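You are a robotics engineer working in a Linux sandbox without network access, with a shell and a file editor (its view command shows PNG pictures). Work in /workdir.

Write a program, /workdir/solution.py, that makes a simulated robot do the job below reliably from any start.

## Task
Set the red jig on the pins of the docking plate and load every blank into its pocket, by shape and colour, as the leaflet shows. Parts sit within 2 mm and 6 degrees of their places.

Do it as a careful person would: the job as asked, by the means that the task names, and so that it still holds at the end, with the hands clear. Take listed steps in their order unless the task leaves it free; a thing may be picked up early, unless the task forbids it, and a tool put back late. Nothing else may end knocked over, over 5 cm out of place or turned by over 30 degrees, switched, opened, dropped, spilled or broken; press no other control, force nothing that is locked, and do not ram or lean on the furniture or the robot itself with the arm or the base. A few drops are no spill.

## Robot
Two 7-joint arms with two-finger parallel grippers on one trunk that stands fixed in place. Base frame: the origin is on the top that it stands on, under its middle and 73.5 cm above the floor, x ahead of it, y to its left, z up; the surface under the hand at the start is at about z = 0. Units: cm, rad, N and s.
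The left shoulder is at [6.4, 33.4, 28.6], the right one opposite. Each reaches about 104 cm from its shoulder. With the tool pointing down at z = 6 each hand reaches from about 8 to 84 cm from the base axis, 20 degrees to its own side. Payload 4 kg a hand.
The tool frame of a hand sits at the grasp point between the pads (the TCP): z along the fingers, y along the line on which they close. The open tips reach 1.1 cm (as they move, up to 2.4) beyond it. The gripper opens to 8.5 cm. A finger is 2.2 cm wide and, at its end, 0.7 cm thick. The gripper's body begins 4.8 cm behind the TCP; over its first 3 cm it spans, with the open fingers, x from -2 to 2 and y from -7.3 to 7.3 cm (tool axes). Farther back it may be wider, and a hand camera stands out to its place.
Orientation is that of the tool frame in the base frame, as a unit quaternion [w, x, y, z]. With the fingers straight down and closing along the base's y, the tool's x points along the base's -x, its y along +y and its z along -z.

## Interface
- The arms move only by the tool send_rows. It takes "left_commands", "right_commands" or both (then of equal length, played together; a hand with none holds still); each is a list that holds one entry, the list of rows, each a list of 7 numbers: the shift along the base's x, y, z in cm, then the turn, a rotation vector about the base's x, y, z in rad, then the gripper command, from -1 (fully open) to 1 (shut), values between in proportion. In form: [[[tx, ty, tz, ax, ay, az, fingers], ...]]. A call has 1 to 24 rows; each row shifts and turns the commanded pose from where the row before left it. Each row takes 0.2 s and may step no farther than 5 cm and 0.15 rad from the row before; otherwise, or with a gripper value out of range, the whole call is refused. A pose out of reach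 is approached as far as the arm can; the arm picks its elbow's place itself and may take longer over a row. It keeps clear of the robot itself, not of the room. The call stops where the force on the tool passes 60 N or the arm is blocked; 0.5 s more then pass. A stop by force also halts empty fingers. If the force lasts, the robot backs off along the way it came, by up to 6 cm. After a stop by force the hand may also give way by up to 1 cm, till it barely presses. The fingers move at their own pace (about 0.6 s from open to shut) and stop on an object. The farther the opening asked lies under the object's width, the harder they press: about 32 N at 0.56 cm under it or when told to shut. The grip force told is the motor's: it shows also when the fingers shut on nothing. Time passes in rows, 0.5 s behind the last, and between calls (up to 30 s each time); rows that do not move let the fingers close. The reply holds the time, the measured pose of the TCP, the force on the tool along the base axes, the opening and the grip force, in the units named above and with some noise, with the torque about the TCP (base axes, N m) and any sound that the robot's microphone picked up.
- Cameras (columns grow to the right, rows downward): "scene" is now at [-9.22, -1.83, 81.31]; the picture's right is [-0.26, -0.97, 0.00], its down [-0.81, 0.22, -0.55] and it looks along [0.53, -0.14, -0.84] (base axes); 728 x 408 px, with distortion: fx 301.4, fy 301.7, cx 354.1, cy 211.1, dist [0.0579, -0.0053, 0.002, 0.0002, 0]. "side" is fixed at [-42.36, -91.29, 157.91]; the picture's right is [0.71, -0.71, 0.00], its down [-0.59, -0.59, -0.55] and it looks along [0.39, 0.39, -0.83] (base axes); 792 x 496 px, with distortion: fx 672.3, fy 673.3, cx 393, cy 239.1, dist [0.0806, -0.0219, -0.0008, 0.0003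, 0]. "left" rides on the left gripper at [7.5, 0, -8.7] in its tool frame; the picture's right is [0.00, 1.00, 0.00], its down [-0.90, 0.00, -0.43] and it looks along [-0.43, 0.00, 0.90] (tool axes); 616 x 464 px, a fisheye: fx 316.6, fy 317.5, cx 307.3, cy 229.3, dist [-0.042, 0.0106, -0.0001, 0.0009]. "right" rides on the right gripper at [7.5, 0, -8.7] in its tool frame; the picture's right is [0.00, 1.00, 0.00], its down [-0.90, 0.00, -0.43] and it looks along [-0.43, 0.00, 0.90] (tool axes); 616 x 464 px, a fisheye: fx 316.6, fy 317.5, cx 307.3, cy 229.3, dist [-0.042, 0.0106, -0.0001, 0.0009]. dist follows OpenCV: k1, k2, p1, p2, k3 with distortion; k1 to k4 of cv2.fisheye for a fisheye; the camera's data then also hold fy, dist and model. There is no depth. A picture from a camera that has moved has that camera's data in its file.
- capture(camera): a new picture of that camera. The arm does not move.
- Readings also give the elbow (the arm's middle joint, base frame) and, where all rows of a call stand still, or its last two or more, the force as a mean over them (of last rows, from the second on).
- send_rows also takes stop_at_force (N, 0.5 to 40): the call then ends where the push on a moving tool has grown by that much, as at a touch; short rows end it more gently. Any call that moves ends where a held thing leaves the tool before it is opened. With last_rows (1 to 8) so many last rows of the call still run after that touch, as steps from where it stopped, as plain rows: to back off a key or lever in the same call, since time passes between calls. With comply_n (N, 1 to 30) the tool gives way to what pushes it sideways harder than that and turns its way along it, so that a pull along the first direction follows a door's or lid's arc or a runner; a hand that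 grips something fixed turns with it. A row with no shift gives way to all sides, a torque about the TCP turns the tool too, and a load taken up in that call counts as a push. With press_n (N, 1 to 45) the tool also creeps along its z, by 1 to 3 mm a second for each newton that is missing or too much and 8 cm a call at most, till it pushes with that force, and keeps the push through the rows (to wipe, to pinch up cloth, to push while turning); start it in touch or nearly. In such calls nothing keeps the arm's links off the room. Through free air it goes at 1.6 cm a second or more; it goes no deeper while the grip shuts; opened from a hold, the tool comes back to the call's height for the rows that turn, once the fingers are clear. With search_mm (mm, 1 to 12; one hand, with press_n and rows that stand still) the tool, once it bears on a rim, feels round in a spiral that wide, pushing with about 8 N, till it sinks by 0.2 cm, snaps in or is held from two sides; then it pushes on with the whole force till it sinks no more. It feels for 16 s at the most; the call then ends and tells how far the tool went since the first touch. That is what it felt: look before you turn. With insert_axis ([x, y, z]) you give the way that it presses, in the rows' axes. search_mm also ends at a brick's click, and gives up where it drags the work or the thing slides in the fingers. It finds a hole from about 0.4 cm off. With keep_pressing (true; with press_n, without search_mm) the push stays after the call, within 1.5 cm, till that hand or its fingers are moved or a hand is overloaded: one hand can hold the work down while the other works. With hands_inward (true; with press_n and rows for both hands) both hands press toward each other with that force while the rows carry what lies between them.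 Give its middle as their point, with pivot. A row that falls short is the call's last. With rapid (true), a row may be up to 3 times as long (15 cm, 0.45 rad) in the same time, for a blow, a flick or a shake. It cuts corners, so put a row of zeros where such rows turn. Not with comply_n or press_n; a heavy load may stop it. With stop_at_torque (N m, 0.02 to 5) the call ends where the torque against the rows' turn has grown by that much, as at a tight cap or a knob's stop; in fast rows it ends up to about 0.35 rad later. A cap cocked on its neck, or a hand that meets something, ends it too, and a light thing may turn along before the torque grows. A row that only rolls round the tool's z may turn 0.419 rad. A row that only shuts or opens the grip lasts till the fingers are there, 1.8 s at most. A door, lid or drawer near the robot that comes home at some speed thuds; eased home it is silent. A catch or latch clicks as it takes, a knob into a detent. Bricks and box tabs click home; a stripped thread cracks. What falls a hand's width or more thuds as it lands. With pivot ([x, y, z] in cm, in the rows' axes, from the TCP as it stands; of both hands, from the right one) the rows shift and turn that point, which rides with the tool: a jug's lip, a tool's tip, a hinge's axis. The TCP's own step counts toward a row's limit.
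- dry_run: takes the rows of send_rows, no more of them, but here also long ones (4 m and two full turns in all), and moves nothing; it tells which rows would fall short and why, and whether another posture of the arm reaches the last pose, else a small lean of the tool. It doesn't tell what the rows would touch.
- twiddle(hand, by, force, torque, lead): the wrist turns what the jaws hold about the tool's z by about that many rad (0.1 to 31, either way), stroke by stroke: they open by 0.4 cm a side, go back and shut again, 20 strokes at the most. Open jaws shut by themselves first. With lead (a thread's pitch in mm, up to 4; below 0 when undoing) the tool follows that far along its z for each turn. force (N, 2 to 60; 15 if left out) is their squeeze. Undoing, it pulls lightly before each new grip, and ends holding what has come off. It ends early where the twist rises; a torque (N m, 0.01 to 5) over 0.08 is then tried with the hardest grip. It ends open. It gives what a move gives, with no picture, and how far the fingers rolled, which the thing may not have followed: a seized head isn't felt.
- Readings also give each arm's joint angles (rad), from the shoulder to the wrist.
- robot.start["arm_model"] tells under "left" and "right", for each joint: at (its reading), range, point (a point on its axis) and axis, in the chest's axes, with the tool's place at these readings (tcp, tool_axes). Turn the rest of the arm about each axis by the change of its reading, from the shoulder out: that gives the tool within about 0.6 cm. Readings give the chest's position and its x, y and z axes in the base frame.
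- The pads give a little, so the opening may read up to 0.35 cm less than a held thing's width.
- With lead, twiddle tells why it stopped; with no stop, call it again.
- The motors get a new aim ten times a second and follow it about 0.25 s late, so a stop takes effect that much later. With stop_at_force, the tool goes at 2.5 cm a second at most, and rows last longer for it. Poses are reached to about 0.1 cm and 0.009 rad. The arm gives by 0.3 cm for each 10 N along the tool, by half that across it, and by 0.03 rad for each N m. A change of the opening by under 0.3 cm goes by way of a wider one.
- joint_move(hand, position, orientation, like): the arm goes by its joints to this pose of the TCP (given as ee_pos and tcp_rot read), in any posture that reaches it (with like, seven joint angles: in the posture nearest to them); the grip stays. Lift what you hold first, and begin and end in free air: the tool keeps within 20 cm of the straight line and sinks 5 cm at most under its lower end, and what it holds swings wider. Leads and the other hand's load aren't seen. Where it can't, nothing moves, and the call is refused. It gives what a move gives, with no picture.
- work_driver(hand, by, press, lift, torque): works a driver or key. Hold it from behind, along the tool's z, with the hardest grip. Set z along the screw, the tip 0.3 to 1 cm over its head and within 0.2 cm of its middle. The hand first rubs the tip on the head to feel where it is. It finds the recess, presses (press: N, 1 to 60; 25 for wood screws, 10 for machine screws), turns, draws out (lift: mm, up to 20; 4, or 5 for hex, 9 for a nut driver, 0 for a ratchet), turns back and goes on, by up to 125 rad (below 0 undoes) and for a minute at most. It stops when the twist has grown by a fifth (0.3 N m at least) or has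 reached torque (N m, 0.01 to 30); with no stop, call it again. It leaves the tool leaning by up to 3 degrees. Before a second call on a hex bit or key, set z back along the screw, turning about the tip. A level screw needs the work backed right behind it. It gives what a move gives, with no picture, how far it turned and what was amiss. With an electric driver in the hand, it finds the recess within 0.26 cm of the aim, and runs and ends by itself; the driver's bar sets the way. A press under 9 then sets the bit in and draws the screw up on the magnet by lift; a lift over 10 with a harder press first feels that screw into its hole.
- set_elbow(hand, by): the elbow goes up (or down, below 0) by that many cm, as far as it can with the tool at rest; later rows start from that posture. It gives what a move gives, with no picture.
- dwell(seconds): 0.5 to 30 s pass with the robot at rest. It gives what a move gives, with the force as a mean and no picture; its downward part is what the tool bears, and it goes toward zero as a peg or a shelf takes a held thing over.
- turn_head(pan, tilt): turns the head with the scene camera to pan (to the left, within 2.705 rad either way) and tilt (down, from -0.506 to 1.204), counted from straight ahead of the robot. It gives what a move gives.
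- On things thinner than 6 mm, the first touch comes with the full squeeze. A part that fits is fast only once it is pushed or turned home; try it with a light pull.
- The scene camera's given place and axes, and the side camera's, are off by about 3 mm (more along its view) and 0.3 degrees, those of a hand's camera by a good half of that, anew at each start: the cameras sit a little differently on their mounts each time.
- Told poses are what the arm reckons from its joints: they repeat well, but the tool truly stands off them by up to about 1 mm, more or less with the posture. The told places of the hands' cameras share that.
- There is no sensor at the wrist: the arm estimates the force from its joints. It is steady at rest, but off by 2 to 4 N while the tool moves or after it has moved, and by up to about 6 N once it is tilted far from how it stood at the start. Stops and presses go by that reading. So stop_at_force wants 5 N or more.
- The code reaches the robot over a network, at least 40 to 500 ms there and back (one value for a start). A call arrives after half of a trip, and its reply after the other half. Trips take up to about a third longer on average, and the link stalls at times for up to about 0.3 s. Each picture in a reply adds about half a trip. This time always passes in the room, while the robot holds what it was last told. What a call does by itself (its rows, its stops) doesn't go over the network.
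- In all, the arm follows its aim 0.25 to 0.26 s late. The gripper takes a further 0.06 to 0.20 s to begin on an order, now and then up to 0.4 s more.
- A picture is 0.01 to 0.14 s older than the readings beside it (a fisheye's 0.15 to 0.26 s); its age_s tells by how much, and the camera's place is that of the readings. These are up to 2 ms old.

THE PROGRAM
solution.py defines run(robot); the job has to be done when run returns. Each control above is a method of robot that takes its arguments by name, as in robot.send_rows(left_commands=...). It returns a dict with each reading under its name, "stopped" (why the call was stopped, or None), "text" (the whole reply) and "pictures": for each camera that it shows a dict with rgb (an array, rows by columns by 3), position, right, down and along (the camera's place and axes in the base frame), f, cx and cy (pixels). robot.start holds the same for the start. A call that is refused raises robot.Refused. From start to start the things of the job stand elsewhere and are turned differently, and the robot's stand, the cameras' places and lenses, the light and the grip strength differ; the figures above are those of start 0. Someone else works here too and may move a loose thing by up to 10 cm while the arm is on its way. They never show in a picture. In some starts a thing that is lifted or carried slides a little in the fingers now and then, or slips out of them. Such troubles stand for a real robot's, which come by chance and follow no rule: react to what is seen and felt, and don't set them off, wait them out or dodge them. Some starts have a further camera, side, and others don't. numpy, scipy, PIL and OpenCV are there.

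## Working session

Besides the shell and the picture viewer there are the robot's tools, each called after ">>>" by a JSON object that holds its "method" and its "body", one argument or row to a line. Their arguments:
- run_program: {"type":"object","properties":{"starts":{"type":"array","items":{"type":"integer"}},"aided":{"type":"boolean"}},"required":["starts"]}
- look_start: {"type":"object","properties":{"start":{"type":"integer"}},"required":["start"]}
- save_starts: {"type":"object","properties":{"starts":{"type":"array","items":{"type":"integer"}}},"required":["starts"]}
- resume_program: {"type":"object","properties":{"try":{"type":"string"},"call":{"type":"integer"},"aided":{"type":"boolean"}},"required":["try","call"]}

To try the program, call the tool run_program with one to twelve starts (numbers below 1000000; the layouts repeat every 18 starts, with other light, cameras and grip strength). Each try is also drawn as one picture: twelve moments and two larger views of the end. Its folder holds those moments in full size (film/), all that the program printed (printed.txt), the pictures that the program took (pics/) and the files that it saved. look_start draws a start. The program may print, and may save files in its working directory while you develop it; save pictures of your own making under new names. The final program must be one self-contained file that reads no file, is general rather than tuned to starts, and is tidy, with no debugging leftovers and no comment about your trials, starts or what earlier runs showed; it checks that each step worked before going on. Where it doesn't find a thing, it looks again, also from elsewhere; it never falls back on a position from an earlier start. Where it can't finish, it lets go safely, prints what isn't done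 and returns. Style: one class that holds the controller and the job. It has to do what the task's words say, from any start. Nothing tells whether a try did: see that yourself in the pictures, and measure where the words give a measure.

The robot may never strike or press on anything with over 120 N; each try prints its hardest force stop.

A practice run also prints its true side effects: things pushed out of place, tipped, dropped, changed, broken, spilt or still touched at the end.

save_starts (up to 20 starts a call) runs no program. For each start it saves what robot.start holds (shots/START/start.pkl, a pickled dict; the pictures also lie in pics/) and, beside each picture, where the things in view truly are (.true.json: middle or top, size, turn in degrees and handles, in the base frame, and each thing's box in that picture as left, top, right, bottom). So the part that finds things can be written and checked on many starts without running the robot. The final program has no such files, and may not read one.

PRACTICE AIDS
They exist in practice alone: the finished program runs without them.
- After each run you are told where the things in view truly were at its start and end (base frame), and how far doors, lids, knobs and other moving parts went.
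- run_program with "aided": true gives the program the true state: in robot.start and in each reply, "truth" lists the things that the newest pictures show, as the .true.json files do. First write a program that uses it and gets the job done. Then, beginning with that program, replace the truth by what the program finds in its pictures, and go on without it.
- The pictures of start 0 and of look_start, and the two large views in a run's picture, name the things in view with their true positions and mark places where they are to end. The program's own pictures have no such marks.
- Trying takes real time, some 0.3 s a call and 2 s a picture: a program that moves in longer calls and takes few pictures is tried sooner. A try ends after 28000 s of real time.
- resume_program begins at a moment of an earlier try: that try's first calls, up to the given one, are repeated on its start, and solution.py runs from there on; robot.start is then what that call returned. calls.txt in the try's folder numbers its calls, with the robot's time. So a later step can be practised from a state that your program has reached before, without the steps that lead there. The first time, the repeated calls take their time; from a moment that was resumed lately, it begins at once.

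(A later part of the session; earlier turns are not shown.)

```bash
cd /workdir; L=runs/014_start13/log.txt; n=$(grep -n "can't get a view" $L | head -1 | cut -d: -f1); sed -n "$((n-70)),$((n+75))p" $L | sed 's/np.float64//g' | grep -v "^MAP" | awk '/\] dry/{d++; if(d<3) print; next} {if(d>2) print "   ... " d " dry fails"; d=0; print}' | cut -c1-230
```

```text
  [176] t449/424 take/follow/move/send  r 3 [ 48.346 -25.714   4.112   1.719  -0.001  -0.784] w 3.76 F [-2.8, -1.7, 0.6] q [-0.1  0.9  0.4  1.7  2.1 -1.3  2.8]  
  [177] capture right bring2/bring/take/observe/capture
PLAN ('white', 'right', 19.2, 2.6, array([ 47.88, -22.52,   1.12,   1.71,   0.  ,  -0.78]), None, 'TRUE-est [-0.05 -0.08  0.03] yaw -179.2 tilt 180')
  [179] t454/428 take/grip/move/send  r 11 [ 47.832 -22.502   1.135   1.719  -0.     -0.786] w 3.76 F [-4.6, -2.9, 1.0] q [-0.1  1.   0.3  1.8  2.1 -1.2  2.8]  
  [180] t455/429 take/grip/set_fingers/send  r 2 [ 47.836 -22.534   1.132   1.719  -0.001  -0.784] w 2.61 F [-2.9, -1.7, 1.0] q [-0.1  1.   0.3  1.8  2.1 -1.2  2.8]  
  [181] t457/430 grip/follow/move/send  r 3 [ 47.794 -22.508   3.36    1.718   0.007  -0.783] w 2.61 F [-3.4, -0.3, 3.1] q [-0.   0.9  0.4  1.8  2.1 -1.3  2.8]  
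  [183] t462/434 carry/follow/move/send  r 16 [ 47.967 -23.654   3.414   1.721  -0.01    0.785] w 2.61 F [-3.7, 4.0, 2.4] q [ 1.3  1.3  1.1  1.7  2.7 -1.   1.5]  
  [184] t465/437 set_down/lower/move/send  r 13 [ 48.021 -23.566   1.353   1.72   -0.001   0.785] w 2.61 F [-5.6, 4.0, 1.9] q [ 1.3  1.3  1.1  1.7  2.7 -1.   1.5] stopped in row 12 (right hand): the force on the tool changed by as
LOWER 0.65 [0.04 0.03]
  [185] t467/438 set_down/release/set_fingers/send  r 2 [ 48.016 -23.582   1.357   1.721   0.009   0.787] w 3.27 F [-5.5, 4.2, 0.5] q [ 1.3  1.3  1.1  1.7  2.7 -1.   1.5]  
  [186] t469/440 set_down/release/move/send  r 7 [ 47.516 -20.472   4.477   1.721   0.009   0.787] w 3.27 F [-4.5, 2.0, 0.5] q [ 1.3  1.3  1.1  1.6  2.8 -1.1  1.4]  
  [187] t471/441 bring/take/choose/raise_elbow set_elbow r 0 [ 47.524 -20.492   4.497   1.718   0.007   0.787] w 3.27 F [-4.1, 1.6, 1.6] q [ 1.2  1.1  0.9  1.6  3.1 -1.1  1.2]  
PLAN ('white', 'right', 11.3, 2.6, array([ 48.2 , -24.79,   1.1 ,   1.72,  -0.  ,  -0.79]), None, 'TRUE-est [-0.19  0.93 -1.15] yaw -179.5 tilt 180')
  [189] t477/444 take/follow/move/send  r 17 [ 48.632 -27.911   4.165   1.719  -0.001  -0.792] w 3.8 F [-5.1, -1.0, 2.0] q [-0.3  0.9  0.1  1.7  2.3 -1.2  2.7]  
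  [190] capture right bring2/bring/take/observe/capture
PLAN ('white', 'right', 9.7, 2.6, array([ 48.16, -24.67,   1.13,   1.72,  -0.  ,  -0.79]), None, 'TRUE-est [-0.05 -0.19  0.02] yaw -90.3 tilt 90')
  [192] t481/448 take/grip/move/send  r 11 [ 48.102 -24.551   1.055   1.719  -0.001  -0.792] w 3.8 F [-3.2, -1.6, 0.5] q [-0.3  1.   0.1  1.7  2.3 -1.1  2.7]  
  [193] t483/449 take/grip/set_fingers/send  r 2 [ 48.109 -24.573   1.042   1.715  -0.     -0.79 ] w 2.61 F [-2.4, 0.7, 3.3] q [-0.3  1.   0.1  1.7  2.3 -1.1  2.7]  
  [194] t484/450 grip/follow/move/send  r 3 [ 48.14  -24.668   3.288   1.714   0.     -0.793] w 2.61 F [-4.6, -2.2, 0.9] q [-0.3  0.9  0.1  1.7  2.3 -1.1  2.7]  
  [196] t489/455 carry/follow/move/send  r 16 [ 48.033 -23.891   3.657   1.717   0.001   0.781] w 2.61 F [-4.5, 2.8, 0.7] q [ 1.3  1.3  1.2  1.7  2.7 -1.   1.5]  
  [197] t492/458 set_down/lower/move/send  r 13 [ 48.123 -23.907   1.223   1.718   0.001   0.779] w 2.61 F [-2.7, 3.6, 0.9] q [ 1.3  1.3  1.1  1.7  2.7 -1.   1.5] stopped in row 13 (right hand): the force on the tool changed by as
LOWER 0.36 [0.09 0.03]
  [198] t494/459 set_down/release/set_fingers/send  r 2 [ 48.108 -23.907   1.221   1.708  -0.      0.778] w 3.27 F [-3.9, 3.8, 0.1] q [ 1.3  1.3  1.1  1.7  2.7 -1.   1.5]  
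  [199] t497/461 set_down/release/move/send  r 8 [ 47.588 -20.817   4.361   1.708  -0.      0.778] w 3.27 F [-3.6, 1.6, -0.5] q [ 1.3  1.3  1.2  1.6  2.8 -1.1  1.5]  
  [200] t499/463 find_astray/rise/move/send  r 6 [ 47.568 -20.867   9.011   1.708  -0.      0.778] w 3.27 F [-3.2, 2.9, 0.4] q [ 1.4  1.2  1.3  1.6  2.7 -1.2  1.5]  
  [201] t501/464 bring/find_astray/set_fingers/send  r 2 [ 47.57  -20.872   8.996   1.71    0.001   0.781] w 8.51 F [-4.2, 2.3, 0.8] q [ 1.4  1.2  1.3  1.6  2.7 -1.2  1.5]  
  [202] t502/465 look_round/look_at/travel/raise_elbow set_elbow r 0 [ 47.578 -20.857   9.001   1.708  -0.      0.778] w 8.51 F [-3.5, 2.2, 0.8] q [ 1.3  1.1  1.   1.6  3.  -1.1  1.3]  
  [204] t506/468 travel/follow/move/send  r 10 [ 48.023 -23.053  12.03    1.591  -0.001   0.001] w 8.51 F [-1.7, -0.1, 2.3] q [ 0.8  0.6  0.9  1.8  2.6 -1.   1.9]  
  [205] capture right bring/find_astray/look_round/look_at/capture
  [206] t508/471 look_round/look_at/travel/raise_elbow set_elbow r 0 [ 48.033 -23.063  12.03    1.591  -0.001   0.001] w 8.51 F [-4.6, 0.1, 1.1] q [ 0.6  0.5  0.6  1.8  2.8 -0.9  1.7]  
  [207] dry right hand would fall short: row 3, 4 (row 3: joint 5, 7 at its end (1 is at the shoulder); short by 0.1 cm and 0.175 rad; another posture of the arm 
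  [208] dry right hand would fall short: row 3, 4 (row 3: joint 5, 7 at its end (1 is at the shoulder); short by 1.5 cm and 0.175 rad; another posture of the arm 
  [210] t514/475 travel/follow/move/send  r 15 [ 48.006 -23.076  12.01    2.993  -0.006   0.002] w 8.51 F [-1.5, 0.0, 2.6] q [ 0.4  0.5  0.3  1.8  3.  -0.9  2.9]  
  [211] capture right bring/find_astray/look_round/look_at/capture
  [212] dry right hand would fall short: row 2, 3, 4 (row 2: joint 5, 7 at its end (1 is at the shoulder); short by 0.1 cm and 0.873 rad; another posture of the a
  [213] dry right hand would fall short: row 2, 3, 4 (row 2: joint 5, 7 at its end (1 is at the shoulder); short by 6.4 cm and 0.873 rad; another posture of the a
   ... 18 dry fails
  [231] t527/488 travel/follow/move/send  r 12 [ 45.962 -47.972  28.1     2.595   0.006  -0.   ] w 8.51 F [-3.7, 0.7, 2.6] q [-0.1  0.3  0.4  1.5  3.  -1.3  3.1]  
  [232] dry right hand would fall short: row 2, 3, 4 (row 2: joint 5, 7 at its end (1 is at the shoulder); short by 14.1 cm and 1.257 rad; another posture of the 
  [233] dry right hand would fall short: row 2, 3, 4 (row 2: joint 5, 7 at its end (1 is at the shoulder); short by 16.5 cm and 1.257 rad; another posture of the 
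   ... 16 dry fails
ASTRAY [] [36.08  5.91  1.8   4.71  0.    0.  ]
Trying again: the right hand can't get a view of [ 48. -23.   2.].
  [248] t537/499 find_astray/rise/move/send  r 3 [ 45.958 -47.947  28.08    2.595   0.005  -0.003] w 8.51 F [-3.0, 2.0, 1.2] q [-0.1  0.3  0.4  1.5  3.  -1.3  3.1]  
  [249] t538/500 bring/find_astray/set_fingers/send  r 2 [ 45.958 -47.947  28.08    2.595   0.005  -0.003] w 8.51 F [-3.0, 2.3, 1.5] q [-0.1  0.3  0.4  1.5  3.  -1.3  3.1]  
  [251] t542/502 travel/follow/move/send  r 12 [ 47.957 -23.057  12.01    1.591   0.001   0.007] w 8.51 F [-3.5, 0.8, 3.1] q [ 0.6  0.5  0.5  1.8  2.9 -0.9  1.6]  
  [252] capture right bring/find_astray/look_round/look_at/capture
  [253] dry right hand would fall short: row 3, 4 (row 3: joint 5, 7 at its end (1 is at the shoulder); short by 0.1 cm and 0.175 rad; another posture of the arm 
  [254] dry right hand would fall short: row 3, 4 (row 3: joint 5, 7 at its end (1 is at the shoulder); short by 1.5 cm and 0.175 rad; another posture of the arm 
  [256] t548/508 travel/follow/move/send  r 15 [ 47.991 -23.025  12.05    2.987  -0.002  -0.004] w 8.51 F [-2.1, 1.9, 2.3] q [ 0.4  0.5  0.2  1.8  3.  -0.9  2.9]  
  [257] capture right bring/find_astray/look_round/look_at/capture
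  [258] dry right hand would fall short: row 2, 3, 4 (row 2: joint 5, 7 at its end (1 is at the shoulder); short by 0.1 cm and 0.873 rad; another posture of the a
  [259] dry right hand would fall short: row 2, 3, 4 (row 2: joint 5, 7 at its end (1 is at the shoulder); short by 6.4 cm and 0.873 rad; another posture of the a
   ... 18 dry fails
  [277] t561/521 travel/follow/move/send  r 12 [ 45.947 -47.962  27.98    2.601  -0.004   0.001] w 8.51 F [-2.4, 2.1, 1.2] q [-0.1  0.3  0.4  1.5  3.  -1.3  3.1]  
  [278] dry right hand would fall short: row 2, 3, 4 (row 2: joint 5, 7 at its end (1 is at the shoulder); short by 14.1 cm and 1.257 rad; another posture of the 
  [279] dry right hand would fall short: row 2, 3, 4 (row 2: joint 5, 7 at its end (1 is at the shoulder); short by 16.5 cm and 1.257 rad; another posture of the 
   ... 16 dry fails
  [294] t590/542 look_round/look_at/park/unwind joint_move r 0 [ 45.922 -48.001  27.94    2.788  -0.004  -0.001] w 8.51 F [-2.2, 2.0, 2.4] q [-1.1  0.9 -1.7  1.5 -2.3 -1.7  2.3]  
  [295] t592/543 look_round/look_at/park/unwind joint_move r 0 [ 45.921 -48.005  27.95    2.788  -0.002  -0.   ] w 8.51 F [-2.0, 2.0, 2.5] q [-1.1  0.9 -1.7  1.5 -2.3 -1.7  2.3]  
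ASTRAY [] [36.08  5.91  1.8   4.71  0.    0.  ]
Trying again: the right hand can't get a view of [ 48. -23.   2.].
  [296] t593/544 find_astray/rise/move/send  r 3 [ 45.921 -48.005  27.95    2.788  -0.002  -0.   ] w 8.51 F [-1.7, 2.1, 2.4] q [-1.1  0.9 -1.7  1.5 -2.3 -1.7  2.3]  
  [297] t594/545 bring/find_astray/set_fingers/send  r 2 [ 45.921 -48.005  27.95    2.788  -0.002  -0.   ] w 8.51 F [-1.5, 1.9, 2.9] q [-1.1  0.9 -1.7  1.5 -2.3 -1.7  2.3]  
  [298] t598/547 look_round/look_at/travel/raise_elbow set_elbow r 0 [ 45.891 -47.965  27.93    2.788  -0.002  -0.   ] w 8.51 F [-3.1, 1.3, 0.8] q [-0.6  0.3 -0.4  1.5 -3.  -1.3  3. ]  
  [300] t602/549 travel/follow/move/send  r 13 [ 47.91  -23.087  11.98    1.586   0.004  -0.001] w 8.51 F [-3.0, -1.5, 1.3] q [ 0.1  0.5 -0.2  1.8 -3.  -0.9  1.3]  
  [301] capture right bring/find_astray/look_round/look_at/capture
  [303] t608/554 travel/follow/move/send  r 17 [ 47.99  -23.04   12.03   -2.901   0.      0.   ] w 8.51 F [-2.0, 0.2, 1.2] q [-0.4  0.7 -0.9  1.8 -2.5 -1.   2.6]  
  [304] capture right bring/find_astray/look_round/look_at/capture
  [305] t611/557 look_round/look_at/travel/raise_elbow set_elbow r 0 [ 48.01  -23.08   12.     -2.901   0.      0.   ] w 8.51 F [-2.1, 2.0, 2.4] q [-0.   0.5 -0.4  1.8 -2.9 -0.9  2.9]  
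  [306] dry right hand would fall short: row 3, 4 (row 3: joint 6, 7 at its end (1 is at the shoulder); short by 0.2 cm and 0.698 rad; another posture of the arm 
  [307] dry right hand would fall short: row 2, 3, 4 (row 2: joint 7 at its end (1 is at the shoulder); short by 0.4 cm and 0.052 rad; another posture of the arm 
   ... 6 dry fails
  [313] t618/562 travel/follow/move/send  r 12 [ 48.061 -23.085  12.02   -1.885  -0.004   0.001] w 8.51 F [-1.2, -0.2, 1.0] q [-0.5  1.3 -1.8  1.8 -1.9 -1.7  3.1]  
  [314] capture right bring/find_astray/look_round/look_at/capture
ASTRAY [('white', array([ 48.01, -23.16,   1.4 ,   4.85,   0.  ,   0.  ]), (0.93), 'TRUE-est [-0.01  0.06 -0.  ] yaw -0.0 tilt 0')] [36.08  5.91  1.8   4.71  0.    0.  ]
  [315] t628/578 bring/take/choose/raise_elbow set_elbow r 0 [ 48.041 -23.075  12.02   -1.885  -0.004   0.001] w 8.51 F [-1.3, 0.0, 3.2] q [-0.5  1.3 -1.8  1.8 -1.9 -1.7  3.1]  
  [316] dry right hand would fall short: row 2, 3, 4, 5, 6, 7 (row 2: joint 6, 7 at its end (1 is at the shoulder); short by 5.3 cm and 0.349 rad; another posture
PLAN ('white', 'right', 1.0, 2.6, array([ 48.01, -23.16,   0.7 ,   1.71,   0.  ,   0.  ]), array([44.29,  8.78,  1.9 ,  1.57,  0.  ,  0.  ]), 'TRUE-est [-0.01  0.06 -0.  ] yaw -0.0 tilt 0')
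  [318] t636/583 take/follow/move/send  r 24 [ 48.067 -23.108   5.04    1.714   0.006   0.002] w 3.76 F [-2.2, 0.8, 0.7] q [-0.5  1.1 -1.4  1.8 -1.9 -1.3  0.5]  
  [319] capture right bring2/bring/take/observe/capture
  [320] t640/587 bring/take/choose/raise_elbow set_elbow r 0 [ 48.094 -23.097   5.05    1.715   0.003   0.003] w 3.76 F [-2.8, 1.5, 1.9] q [ 0.1  0.6 -0.2  1.9 -3.  -0.7  1.3]  
PLAN ('white', 'right', -2.3, 2.6, array([ 47.99, -23.23,   0.7 ,   1.71,   0.  ,   0.  ]), array([44.29,  8.78,  1.9 ,  1.57,  0.  ,  0.  ]), 'TRUE-est [0.01 0.13 0.  ] yaw -0.1 tilt 0')
```

```bash
cd /workdir && ls && ls dev src runs && wc -l src/* && cat dev/build.sh
```

```text
dev
pics
runs
shots
solution.py
src
start0
dev:
a.out
b.out
base.py
build.sh
cam.py
crop.py
det_007_start0.pkl
det_009_start16.pkl
det_009_start5.pkl
det_009_start9.pkl
det_010_start1.pkl
det_010_start12.pkl
det_010_start17.pkl
det_010_start2.pkl
det_010_start3.pkl
det_010_start9.pkl
det_shots0.pkl
det_shots1.pkl
fit0.py
layouts.pkl
layouts.py
lib.py
m1.log
m2.log
mock.out
mock.py
mont.py
pock.pkl
s1.png
s2.png
s3.png
sheet.py
src_007
src_012
src_013
src_old
sub.py
t1.py
t10.py
t11.py
t12.py
t13.py
t14.py
t15.py
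t16.py
t17.py
t18.py
t19.py
t2.py
t20.py
t3.py
t4.log
t4.py
t4b.py
t5.py
t6.py
t7.py
t8.py
t9.py
z_dev.py

runs:
002_start0
003_start0
005_start16
006_start0
007_start0
008_start0
009_start16
009_start5
009_start9
010_start1
010_start12
010_start17
010_start2
010_start3
010_start9
012_start10
012_start11
012_start4
012_start6
012_start7
012_start8
013_start10
013_start11
013_start13
013_start14
013_start15
014_start11
014_start13
014_start15

src:
a_model.py
b_geom.py
c_vision.py
d_blanks.py
e_job.py
   79 src/a_model.py
  272 src/b_geom.py
  234 src/c_vision.py
  163 src/d_blanks.py
  731 src/e_job.py
 1479 total
#!/bin/bash
cd /workdir
cat src/[a-y]_*.py > solution.py
[ "$1" = final ] || cat dev/z_dev.py >> solution.py
python -c "import ast;ast.parse(open('solution.py').read())" && wc -l solution.py
```

```bash
cd /workdir && cat src/a_model.py src/b_geom.py
```

```text
"""Set the red jig on the docking plate's pins and load the blanks as the leaflet shows.

Lengths are in cm and angles in rad, in the base frame. A pose is (x, y, z, yaw, roll, pitch).
A thing's pose is that of the middle of its top face. A hand's pose is that of the point between
its fingertips, with z up the fingers, y along their closing line and the camera on the -x side.
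"""
from contextlib import suppress
from functools import lru_cache
from itertools import islice, product
from types import SimpleNamespace

import cv2
import numpy as np
from scipy.spatial.transform import Rotation

PI = np.pi


def regular(corners, radius):
    angles = np.arange(corners) * 2 * PI / corners
    return radius * np.column_stack([np.cos(angles), np.sin(angles)])


def rectangle(half_x, half_y):
    return np.array([(-half_x, -half_y), (half_x, -half_y), (half_x, half_y), (-half_x, half_y)])


# Shapes: the outline, how often it repeats in a full turn, the bevel at its foot, the sides that it
# can stand on as (the way they face, how far out), and the grips as (turn, width, x, cost).
NAME = SimpleNamespace(
    outline=np.array([(-1.9, -1.3), (1.9, -1.3), (1.9, 0.4), (1.0, 1.3), (-1.9, 1.3)]), repeats=1, bevel=0.0,
    sides=[(PI / 2, 1.3), (-PI / 2, 1.3), (0, 1.9), (PI, 1.9)],
    grips=[(0, 2.6, 0, 0), (PI, 2.6, 0, 0), (PI / 2, 3.8, 0, 1.5), (-PI / 2, 3.8, 0, 1.5)])
HEXAGON = SimpleNamespace(
    outline=regular(6, 1.6), repeats=6, bevel=0.09, sides=[(PI / 2, 1.39)],
    grips=[(k * PI / 3, 2.8, 0, 0) for k in range(6)] + [(PI / 2, 3.2, 0, 12), (-PI / 2, 3.2, 0, 12)])
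ROUND = SimpleNamespace(
    outline=regular(24, 1.405), repeats=24, bevel=0.09, sides=[(0, 1.4)],
    grips=[(k * PI / 6, 2.8, 0, 0) for k in range(12)])
SHIELD = SimpleNamespace(
    outline=np.array([(-1.8, -1.3), (0.1, -1.3), (1.1, -0.8), (1.8, 0), (1.1, 0.8), (0.1, 1.3), (-1.8, 1.3)]),
    repeats=1, bevel=0.02, sides=[(PI / 2, 1.3), (-PI / 2, 1.3), (PI, 1.8)],
    grips=[(0, 2.6, -0.5, 0), (PI, 2.6, -0.5, 0), (PI / 2, 3.6, 0, 8), (-PI / 2, 3.6, 0, 8)])
JIG = SimpleNamespace(outline=rectangle(12.2, 10.5), repeats=1, grips=[(0, 1.8, 0, 0), (PI, 1.8, 0, 0)])
BLANKS = {"white": NAME, "blue": HEXAGON, "yellow": HEXAGON, "gold": ROUND, "black": ROUND, "beech": SHIELD}
SHAPES = {**BLANKS, "jig": JIG}

# The leaflet's loading steps in their order: (colour, x, y, turn) in the jig, FRONT at the lower right.
POCKETS = [
    ("white", -8.7, 8.2, 0), ("white", -2.9, 8.2, 0), ("white", 2.9, 8.2, PI), ("white", 8.7, 8.2, PI),
    ("blue", -8.7, 3.6, 0), ("yellow", -2.9, 3.6, 0), ("yellow", 2.9, 3.6, 0), ("blue", 8.7, 3.6, 0),
    ("gold", -8.7, -3.6, 0), ("black", -2.9, -3.6, 0), ("gold", 2.9, -3.6, 0), ("black", 8.7, -3.6, 0),
    ("beech", -8.78, -8.2, PI), ("beech", -2.82, -8.2, 0), ("beech", 2.98, -8.2, 0),
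]
BLANK_HEIGHT, JIG_HEIGHT, POCKET_DEPTH, POCKET_RIM = 1.4, 1.0, 0.6, 0.165
HANDLE, HANDLE_HEIGHT = rectangle(4.0, 0.9), 2.4
PLATE, PLATE_HEIGHT = rectangle(14.0, 12.0), 0.8
PINS, PIN_HEIGHT = (-11.0, 11.0), 1.5
RESTING_HEIGHTS = (1.4, 2.2, 2.6, 3.2, 4.0)  # a blank's top on: table, plate, pocket, jig, seated blank
BENCH_FRONT, BENCH_BACK, BENCH_SIDE = 47.0, 39.5, 62.0  # the free bench top, from the plate's middle
SHEET_HALF_WIDTH, SHEET_LENGTH, SHEET_SLOPE, SHEET_FOOT = 21.0, 29.7, PI / 3, 0.8
SHEET_PICTURES = [(-5, 19.3), (5, 18.8), (15, 18.9), (-15, 6.0), (-5, 5.9), (5, 7.1), (15, 6.5)]

SHOULDERS = {"left": np.array([6.4, 33.4, 28.6]), "right": np.array([6.4, -33.4, 28.6])}
UPPER_ARM, FOREARM = 42.1, 31.4
STAND = [  # the arms' feet, and the mast's foot, neck, bracket and pole: outline, middle of the top, depth
    (regular(12, 5.7), (6, 33, 36), 36), (regular(12, 5.7), (6, -33, 36), 36), (regular(12, 5.5), (0, 0, 4.5), 4.5),
    (rectangle(3.6, 3.6), (0, 0, 9), 9), (rectangle(10.1, 2.6), (-3, 0, 11), 3.5), (rectangle(7, 2), (-4.5, 0, 99), 90)]
TIP, WRIST, FULL_OPENING = 2.37, 33.4, 8.5  # the TCP and the wrist from the fingertips

TILTS = (0.0, 0.17, -0.17, 0.35, -0.35, 0.52, -0.52, 0.78, -0.78)
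LIFT = 2.2  # how high things are carried
STANDOFF, JIG_STANDOFF = 4.4, 11.0  # how far back a hand looks before it grips
GRIP_PLAY, RELEASE_PLAY = 1.2, 0.7  # how much wider than a thing the fingers open
BLANK_GRIP_LEVELS = ((-0.7, 0.0), (-0.45, 2.0), (-1.05, 0.5))  # fingertips from the top face, and cost
JIG_GRIP_LEVELS = ((0.45, 0.0),)
RIGHTING_GRIPS = ((PI / 2, -0.7), (3 * PI / 4, -1.15))  # tilt and level, for a blank on its side or upside down
LIKELY, SURE = 0.54, 0.67  # scores of a blank's match
ATTEMPTS, LOOKS, SURVEYS = 8, 10, 20  # for one thing: grips, and close looks and wide looks before a grip


# ---------------------------------------------------------------- geometry

def wrap(angle, period=2 * PI):
    return (angle + period / 2) % period - period / 2


def pose_of(x, y, z, yaw=0.0, roll=0.0, pitch=0.0):
    return np.array([x, y, z, yaw, roll, pitch], float)


def raised(pose, height):
    return pose + pose_of(0, 0, height)


def axes_of(pose):
    """The axes (columns) of one pose or of many."""
    return Rotation.from_euler("ZXY", pose[..., 3:]).as_matrix()


def pose_from(place, axes):
    return np.concatenate([place, Rotation.from_matrix(axes).as_euler("ZXY")], axis=-1)


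def combined(outer, inner):
    """Poses that are given in the frame of another pose, in the frame round that one."""
    axes = axes_of(outer)
    return pose_from(outer[..., :3] + (axes @ inner[..., :3, None])[..., 0], axes @ axes_of(inner))


def inverse(pose):
    return pose_from(-pose[:3] @ axes_of(pose), axes_of(pose).T)


def apart(first, second):
    """The distance and the angle between two poses."""
    turn = Rotation.from_matrix(axes_of(first).T @ axes_of(second))
    return np.linalg.norm(first[:3] - second[:3]), turn.magnitude()


def placed(points, pose):
    """Points of a thing (rows of x, y and perhaps z) in the base frame, at one pose or at many."""
    points = np.atleast_2d(np.asarray(points, float))
    return points @ axes_of(pose)[..., :points.shape[-1]].swapaxes(-1, -2) + pose[..., None, :3]


def seen_from(pose, points):
    """Base frame points in the level frame of a thing."""
    cos, sin = np.cos(pose[3]), np.sin(pose[3])
    return (np.asarray(points)[..., :3] - pose[:3]) @ np.array([[cos, -sin, 0], [sin, cos, 0], [0, 0, 1]])


def resting(pose, heights, tolerance):
    """A measured pose set level at one of these heights, if it is close to that."""
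    height = min(heights, key=lambda height: abs(height - pose[2]))
    flat = abs(height - pose[2]) < tolerance and np.hypot(*pose[4:]) < 0.12
    return pose_of(*pose[:2], height, pose[3]) if flat else pose


def pocket_pose(index, jig):
    """The pose of a blank that sits in its pocket."""
    _, x, y, turn = POCKETS[index]
    return combined(jig, pose_of(x, y, BLANK_HEIGHT - POCKET_DEPTH, turn))


def between(path, stride, twist):
    """Poses along a path, from its first one on, at most a stride and a twist apart."""
    poses = [path[0]]
    for start, end in zip(path, path[1:]):
        turn = np.linalg.norm((end - start)[3:])
        count = int(max(np.linalg.norm((end - start)[:3]) / stride, turn / twist)) + 1
        poses += list(np.linspace(start, end, count + 1)[1:])
    return np.array(poses)


def outline(polygon, step, z=0.0, grow=0.0, face=1):
    """Points along a polygon's sides, as rows of x, y, z, the outward normal's x, y and the face.

    The face is 1 where they border a thing's top, -1 at its foot and 0 in between.
    """
    rows = []
    for start, end in zip(polygon, np.roll(polygon, -1, axis=0)):
        length = np.linalg.norm(end - start)
        along = (end - start) / length
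        normal = np.array([along[1], -along[0]])
        count = max(1, round(length / step))
        for share in (np.arange(count) + 0.5) / count:
            rows.append([*(start + share * length * along + grow * normal), z, *normal, face])
    return np.array(rows)


def prism(polygon, top, bottom):
    return np.array([(x, y, z) for x, y in polygon for z in (top, bottom)])


def polygon_gap(polygon, points):
    """How far points lie outside a convex polygon; below zero inside."""
    sides = np.roll(polygon, -1, axis=0) - polygon
    normals = sides[:, ::-1] * [1, -1] / np.linalg.norm(sides, axis=1, keepdims=True)
    return (points[..., :2] @ normals.T - (polygon * normals).sum(axis=1)).max(axis=-1)


def solid(polygon, pose, depth=99.0, floor=False):
    """An upright prism under a pose; a floor may be approached more closely from above."""
    return SimpleNamespace(polygon=polygon, pose=pose, depth=depth, weight=4 if floor else 1)


def solid_gap(body, points):
    """How far points lie from a solid; only right up to 1 cm."""
    gaps, low = np.ones(points.shape[:-1]), points[..., 2] < body.pose[2] + 1
    local = seen_from(body.pose, points[low])
    gaps[low] = np.max([polygon_gap(body.polygon, local), body.weight * local[:, 2], -body.depth - local[:, 2]], axis=0)
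    return gaps


def blank_edges(shape, step=0.2):
    foot = outline(shape.outline, 1.5 * step, shape.bevel - BLANK_HEIGHT, face=-1)
    return np.vstack([outline(shape.outline, step), foot])


@lru_cache
def jig_edges(step):
    """The borders of the jig's red face, with normals that point into the red."""
    parts = [outline(JIG.outline, step) * [1, 1, 1, -1, -1, 1]]
    for colour, x, y, turn in POCKETS:
        rim = outline(SHAPES[colour].outline, 0.1, grow=POCKET_RIM)
        rim = rim[np.linspace(0, len(rim), round(11 / step), endpoint=False).astype(int)]
        parts.append(rim * np.where([1, 1, 0, 1, 1, 0], np.cos(turn), 1) + [x, y, 0, 0, 0, 0])
    return np.vstack(parts)


@lru_cache
def skin_of(kind):
    """Points on the rims of a blank, or on the underside of the jig."""
    if kind != "jig":
        return blank_edges(SHAPES[kind], 0.6)[:, :3]
    return np.array(list(product(np.linspace(-12.2, 12.2, 17), np.linspace(-10.5, 10.5, 15), [-JIG_HEIGHT])))


def body_of(kind, pose):
    """The corners of what stands out of a thing: a whole blank, or the jig's handle."""
    if kind == "jig":
        return placed(prism(HANDLE, HANDLE_HEIGHT, 0.0), pose)
    return placed(prism(SHAPES[kind].outline, 0.0, -BLANK_HEIGHT), pose)


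def solid_of(thing):
    """The upright prism round a blank or the jig's handle."""
    corners = body_of(thing.kind, thing.pose)
    return solid(cv2.convexHull(np.float32(corners[:, :2].round(2)))[:, 0], pose_of(0, 0, corners[:, 2].max()))


def sheet_points(across, up):
    """Points on the leaflet's face, from the table under the middle of its foot."""
    across, up = np.broadcast_arrays(across, up)
    return np.stack([across, up * np.cos(SHEET_SLOPE), SHEET_FOOT + up * np.sin(SHEET_SLOPE)], axis=-1)


def sheet_gap(leaflet, points):
    """How far points lie from the leaflet and the room under it."""
    x, y, z = np.moveaxis(seen_from(leaflet, points), -1, 0)
    _, back, top = sheet_points(0.0, SHEET_LENGTH)
    before = np.maximum((z - SHEET_FOOT) * np.cos(SHEET_SLOPE) - y * np.sin(SHEET_SLOPE), -y)
    return np.max([np.abs(x) - SHEET_HALF_WIDTH, before, y - back, z - top], axis=0)


def tip_rise(opening):
    """How far the fingertips draw back as the fingers open."""
    return 0.027 * max(opening - 1.5, 0) ** 2 - 0.03


def finger_sections(opening, play=0.0):
    """Cross-sections of one finger and its links in the hand's frame, from the tip up."""
    tip, inner = tip_rise(opening), (opening + play) / 2
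    sections = [(tip, 1.1, inner, inner + 0.75), (tip + 0.65, 1.1, inner, inner + 0.75),
                (tip + 0.7, 1.1, inner, inner + 1.4), (tip + 3.9, 1.1, inner, inner + 1.45),
                (tip + 4.6, 1.4, inner, inner + 3.1), (7.2, 2.0, 0.0, max(5.8, inner + 3.1)), (9.7, 2.0, 0.0, 7.0)]
    return np.array([[(x, y, z) for x in (-half, 0, half) for y in (near, far)]
                     for z, half, near, far in sections])


@lru_cache
def hand_points(opening, play=0.0):
    """Points on the skin of the fingers, the hand, its cameras and the wrist, in the hand's frame."""
    sections = finger_sections(opening, play)
    finger = np.vstack([sections, (sections[2:-1] + sections[3:]) / 2]).reshape(-1, 3)
    body = [(x, y, z) for x, y in regular(8, 4.0) for z in (11.4, 14.4, 18.4, 23.4, 28.4, WRIST)]
    for xs, half_width, zs in (((-6.2, -8.0, -9.7), 1.6, (10.4, 13.9)), ((5.9,), 1.7, (10.4, 14.4)),
                               ((-4.5, -7.6), 4.4, (16.4, 18.9))):
        body += list(product(xs, (-half_width, 0, half_width), zs))
    return np.vstack([finger, finger * [1, -1, 1], body])


def play_for(kind):
    return 2 * GRIP_PLAY if kind == "jig" else GRIP_PLAY


def tilt_cost(tilt):
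    """A hand works best upright, and sees least when its camera is on the low side."""
    return 6 * np.abs(tilt) + 3 * np.maximum(-tilt, 0)


@lru_cache
def grips_of(kind):
    """All grips on a thing: the hand's poses in its frame, widths, costs, and which are alike by symmetry."""
    shape, holds, widths, costs, styles = SHAPES[kind], [], [], [], []
    leans = [(tilt, level + 1.1 * abs(np.sin(tilt)), 0.75 * np.sin(2 * tilt), extra)
             for tilt in TILTS for level, extra in (JIG_GRIP_LEVELS if kind == "jig" else BLANK_GRIP_LEVELS)]
    leans += [(side * tilt, level, side * 0.5, 0.0) for side in (1, -1) for tilt, level in RIGHTING_GRIPS]
    for (turn, width, x, cost), (tilt, level, beyond, extra) in product(shape.grips, leans):
        holds.append(pose_of(x - beyond * np.cos(turn), -beyond * np.sin(turn), level - tip_rise(width), turn, 0, tilt))
        widths.append(width)
        costs.append(cost + extra + tilt_cost(tilt))
        styles.append((tilt, level, width, turn if shape.repeats == 1 else 0))
    alike = (np.array(styles)[:, None] == np.array(styles)).all(axis=2)
    return np.array(holds), widths, np.array(costs), alike


def lowering_hold(hold):
    """The hold to set a thing down by. Held edge-on, it then falls onto its foot; upside down, it ends on its side."""
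    return hold if abs(hold[5]) < 1 else pose_of(*hold[:2], -0.2, hold[3], 0, np.copysign(PI / 4, hold[5]))


def arm_state(hand, poses):
    """For hand poses, with the elbow up: the last joint's roll, the upper arm's lean, and the slack to the limits."""
    axes = axes_of(poses)
    reach = poses[..., :3] + WRIST * axes[..., 2] - SHOULDERS[hand]
    length, way = np.linalg.norm(reach, axis=-1), np.arctan2(reach[..., 1], reach[..., 0])
    spread = (length ** 2 + FOREARM ** 2 - UPPER_ARM ** 2) / (2 * length * FOREARM)
    slope = np.arcsin(reach[..., 2] / length) - np.arccos(np.clip(spread, -1, 1))
    forearm = np.stack([np.cos(slope) * np.cos(way), np.cos(slope) * np.sin(way), np.sin(slope)], axis=-1)
    upper = reach - FOREARM * forearm
    lean = np.arctan2(upper[..., 0] * np.cos(way) + upper[..., 1] * np.sin(way), upper[..., 2])
    x, y, z = np.moveaxis((forearm[..., None, :] @ axes)[..., 0, :], -1, 0)
    roll = np.arctan2(y, -x)
    slack = [(2.85 - np.abs(way)) / 0.4, (length - 24.8) / 4, (70.5 - length) / 6, (lean - 0.08) / 0.2,
             (1.95 - np.arccos(-z)) / 0.3, (2.9 - np.abs(roll)) / 0.4]
    return SimpleNamespace(roll=roll, lean=lean, slack=np.min(slack, axis=0))


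def strain(hand, *poses):
    """The cost of how close an arm comes to its limits at these poses; endless beyond them."""
    slack = np.min([arm_state(hand, pose).slack for pose in poses], axis=0)
    return np.where(slack < 0, np.inf, 2 * np.maximum(1 - slack, 0))


def paths_between(start, goal):
    """Paths between two poses, turning either way, at several heights and with detours; the shortest first."""
    detours = [(0, 0, 0.5, 0.5), (0, 0, 0, 1), (0, 0, 1, 0)]
    detours += [(x, y, 0.5, turned) for x, y in [*regular(8, 8), *regular(8, 20)] for turned in (0, 0.5, 1)]
    short, paths = wrap(goal[3] - start[3]), []
    for turn, rise in product((short, short - np.copysign(2 * PI, short)), (None, 0, 2.5, 7, 15, 27)):
        end = np.array([*goal[:3], start[3] + turn, *goal[4:]])
        first, last = start.copy(), end.copy()
        if rise is not None:
            first[2] = last[2] = max(start[2], end[2], min(start[2], end[2]) + rise)
        for x, y, gone, turned in detours:
            via = first + (last - first) * np.repeat([gone, turned], 3) + pose_of(x, y, 0)
            paths.append(np.array([start, first, via, last, end]))
    legs = np.diff(paths, axis=1)
    lengths = np.maximum(np.linalg.norm(legs[..., :3] * [1, 1, 2], axis=2), 20 * np.linalg.norm(legs[..., 3:], axis=2))
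    order = np.argsort(lengths.sum(axis=1).round(3), kind="stable")
    return [paths[index][[0, 1, 3, 4]] if index % len(detours) == 0 else paths[index] for index in order]


def rows_along(poses, opening):
    """Rows of send_rows that lead from the first of these hand poses through the others."""
    axes = axes_of(poses)
    shifts = np.diff(poses[:, :3] + TIP * axes[..., 2], axis=0)
    turns = Rotation.from_matrix(axes[1:] @ axes[:-1].swapaxes(1, 2)).as_rotvec()
    return np.column_stack([shifts, turns, np.full(len(turns), 1 - 2 * opening / FULL_OPENING)]).tolist()
```

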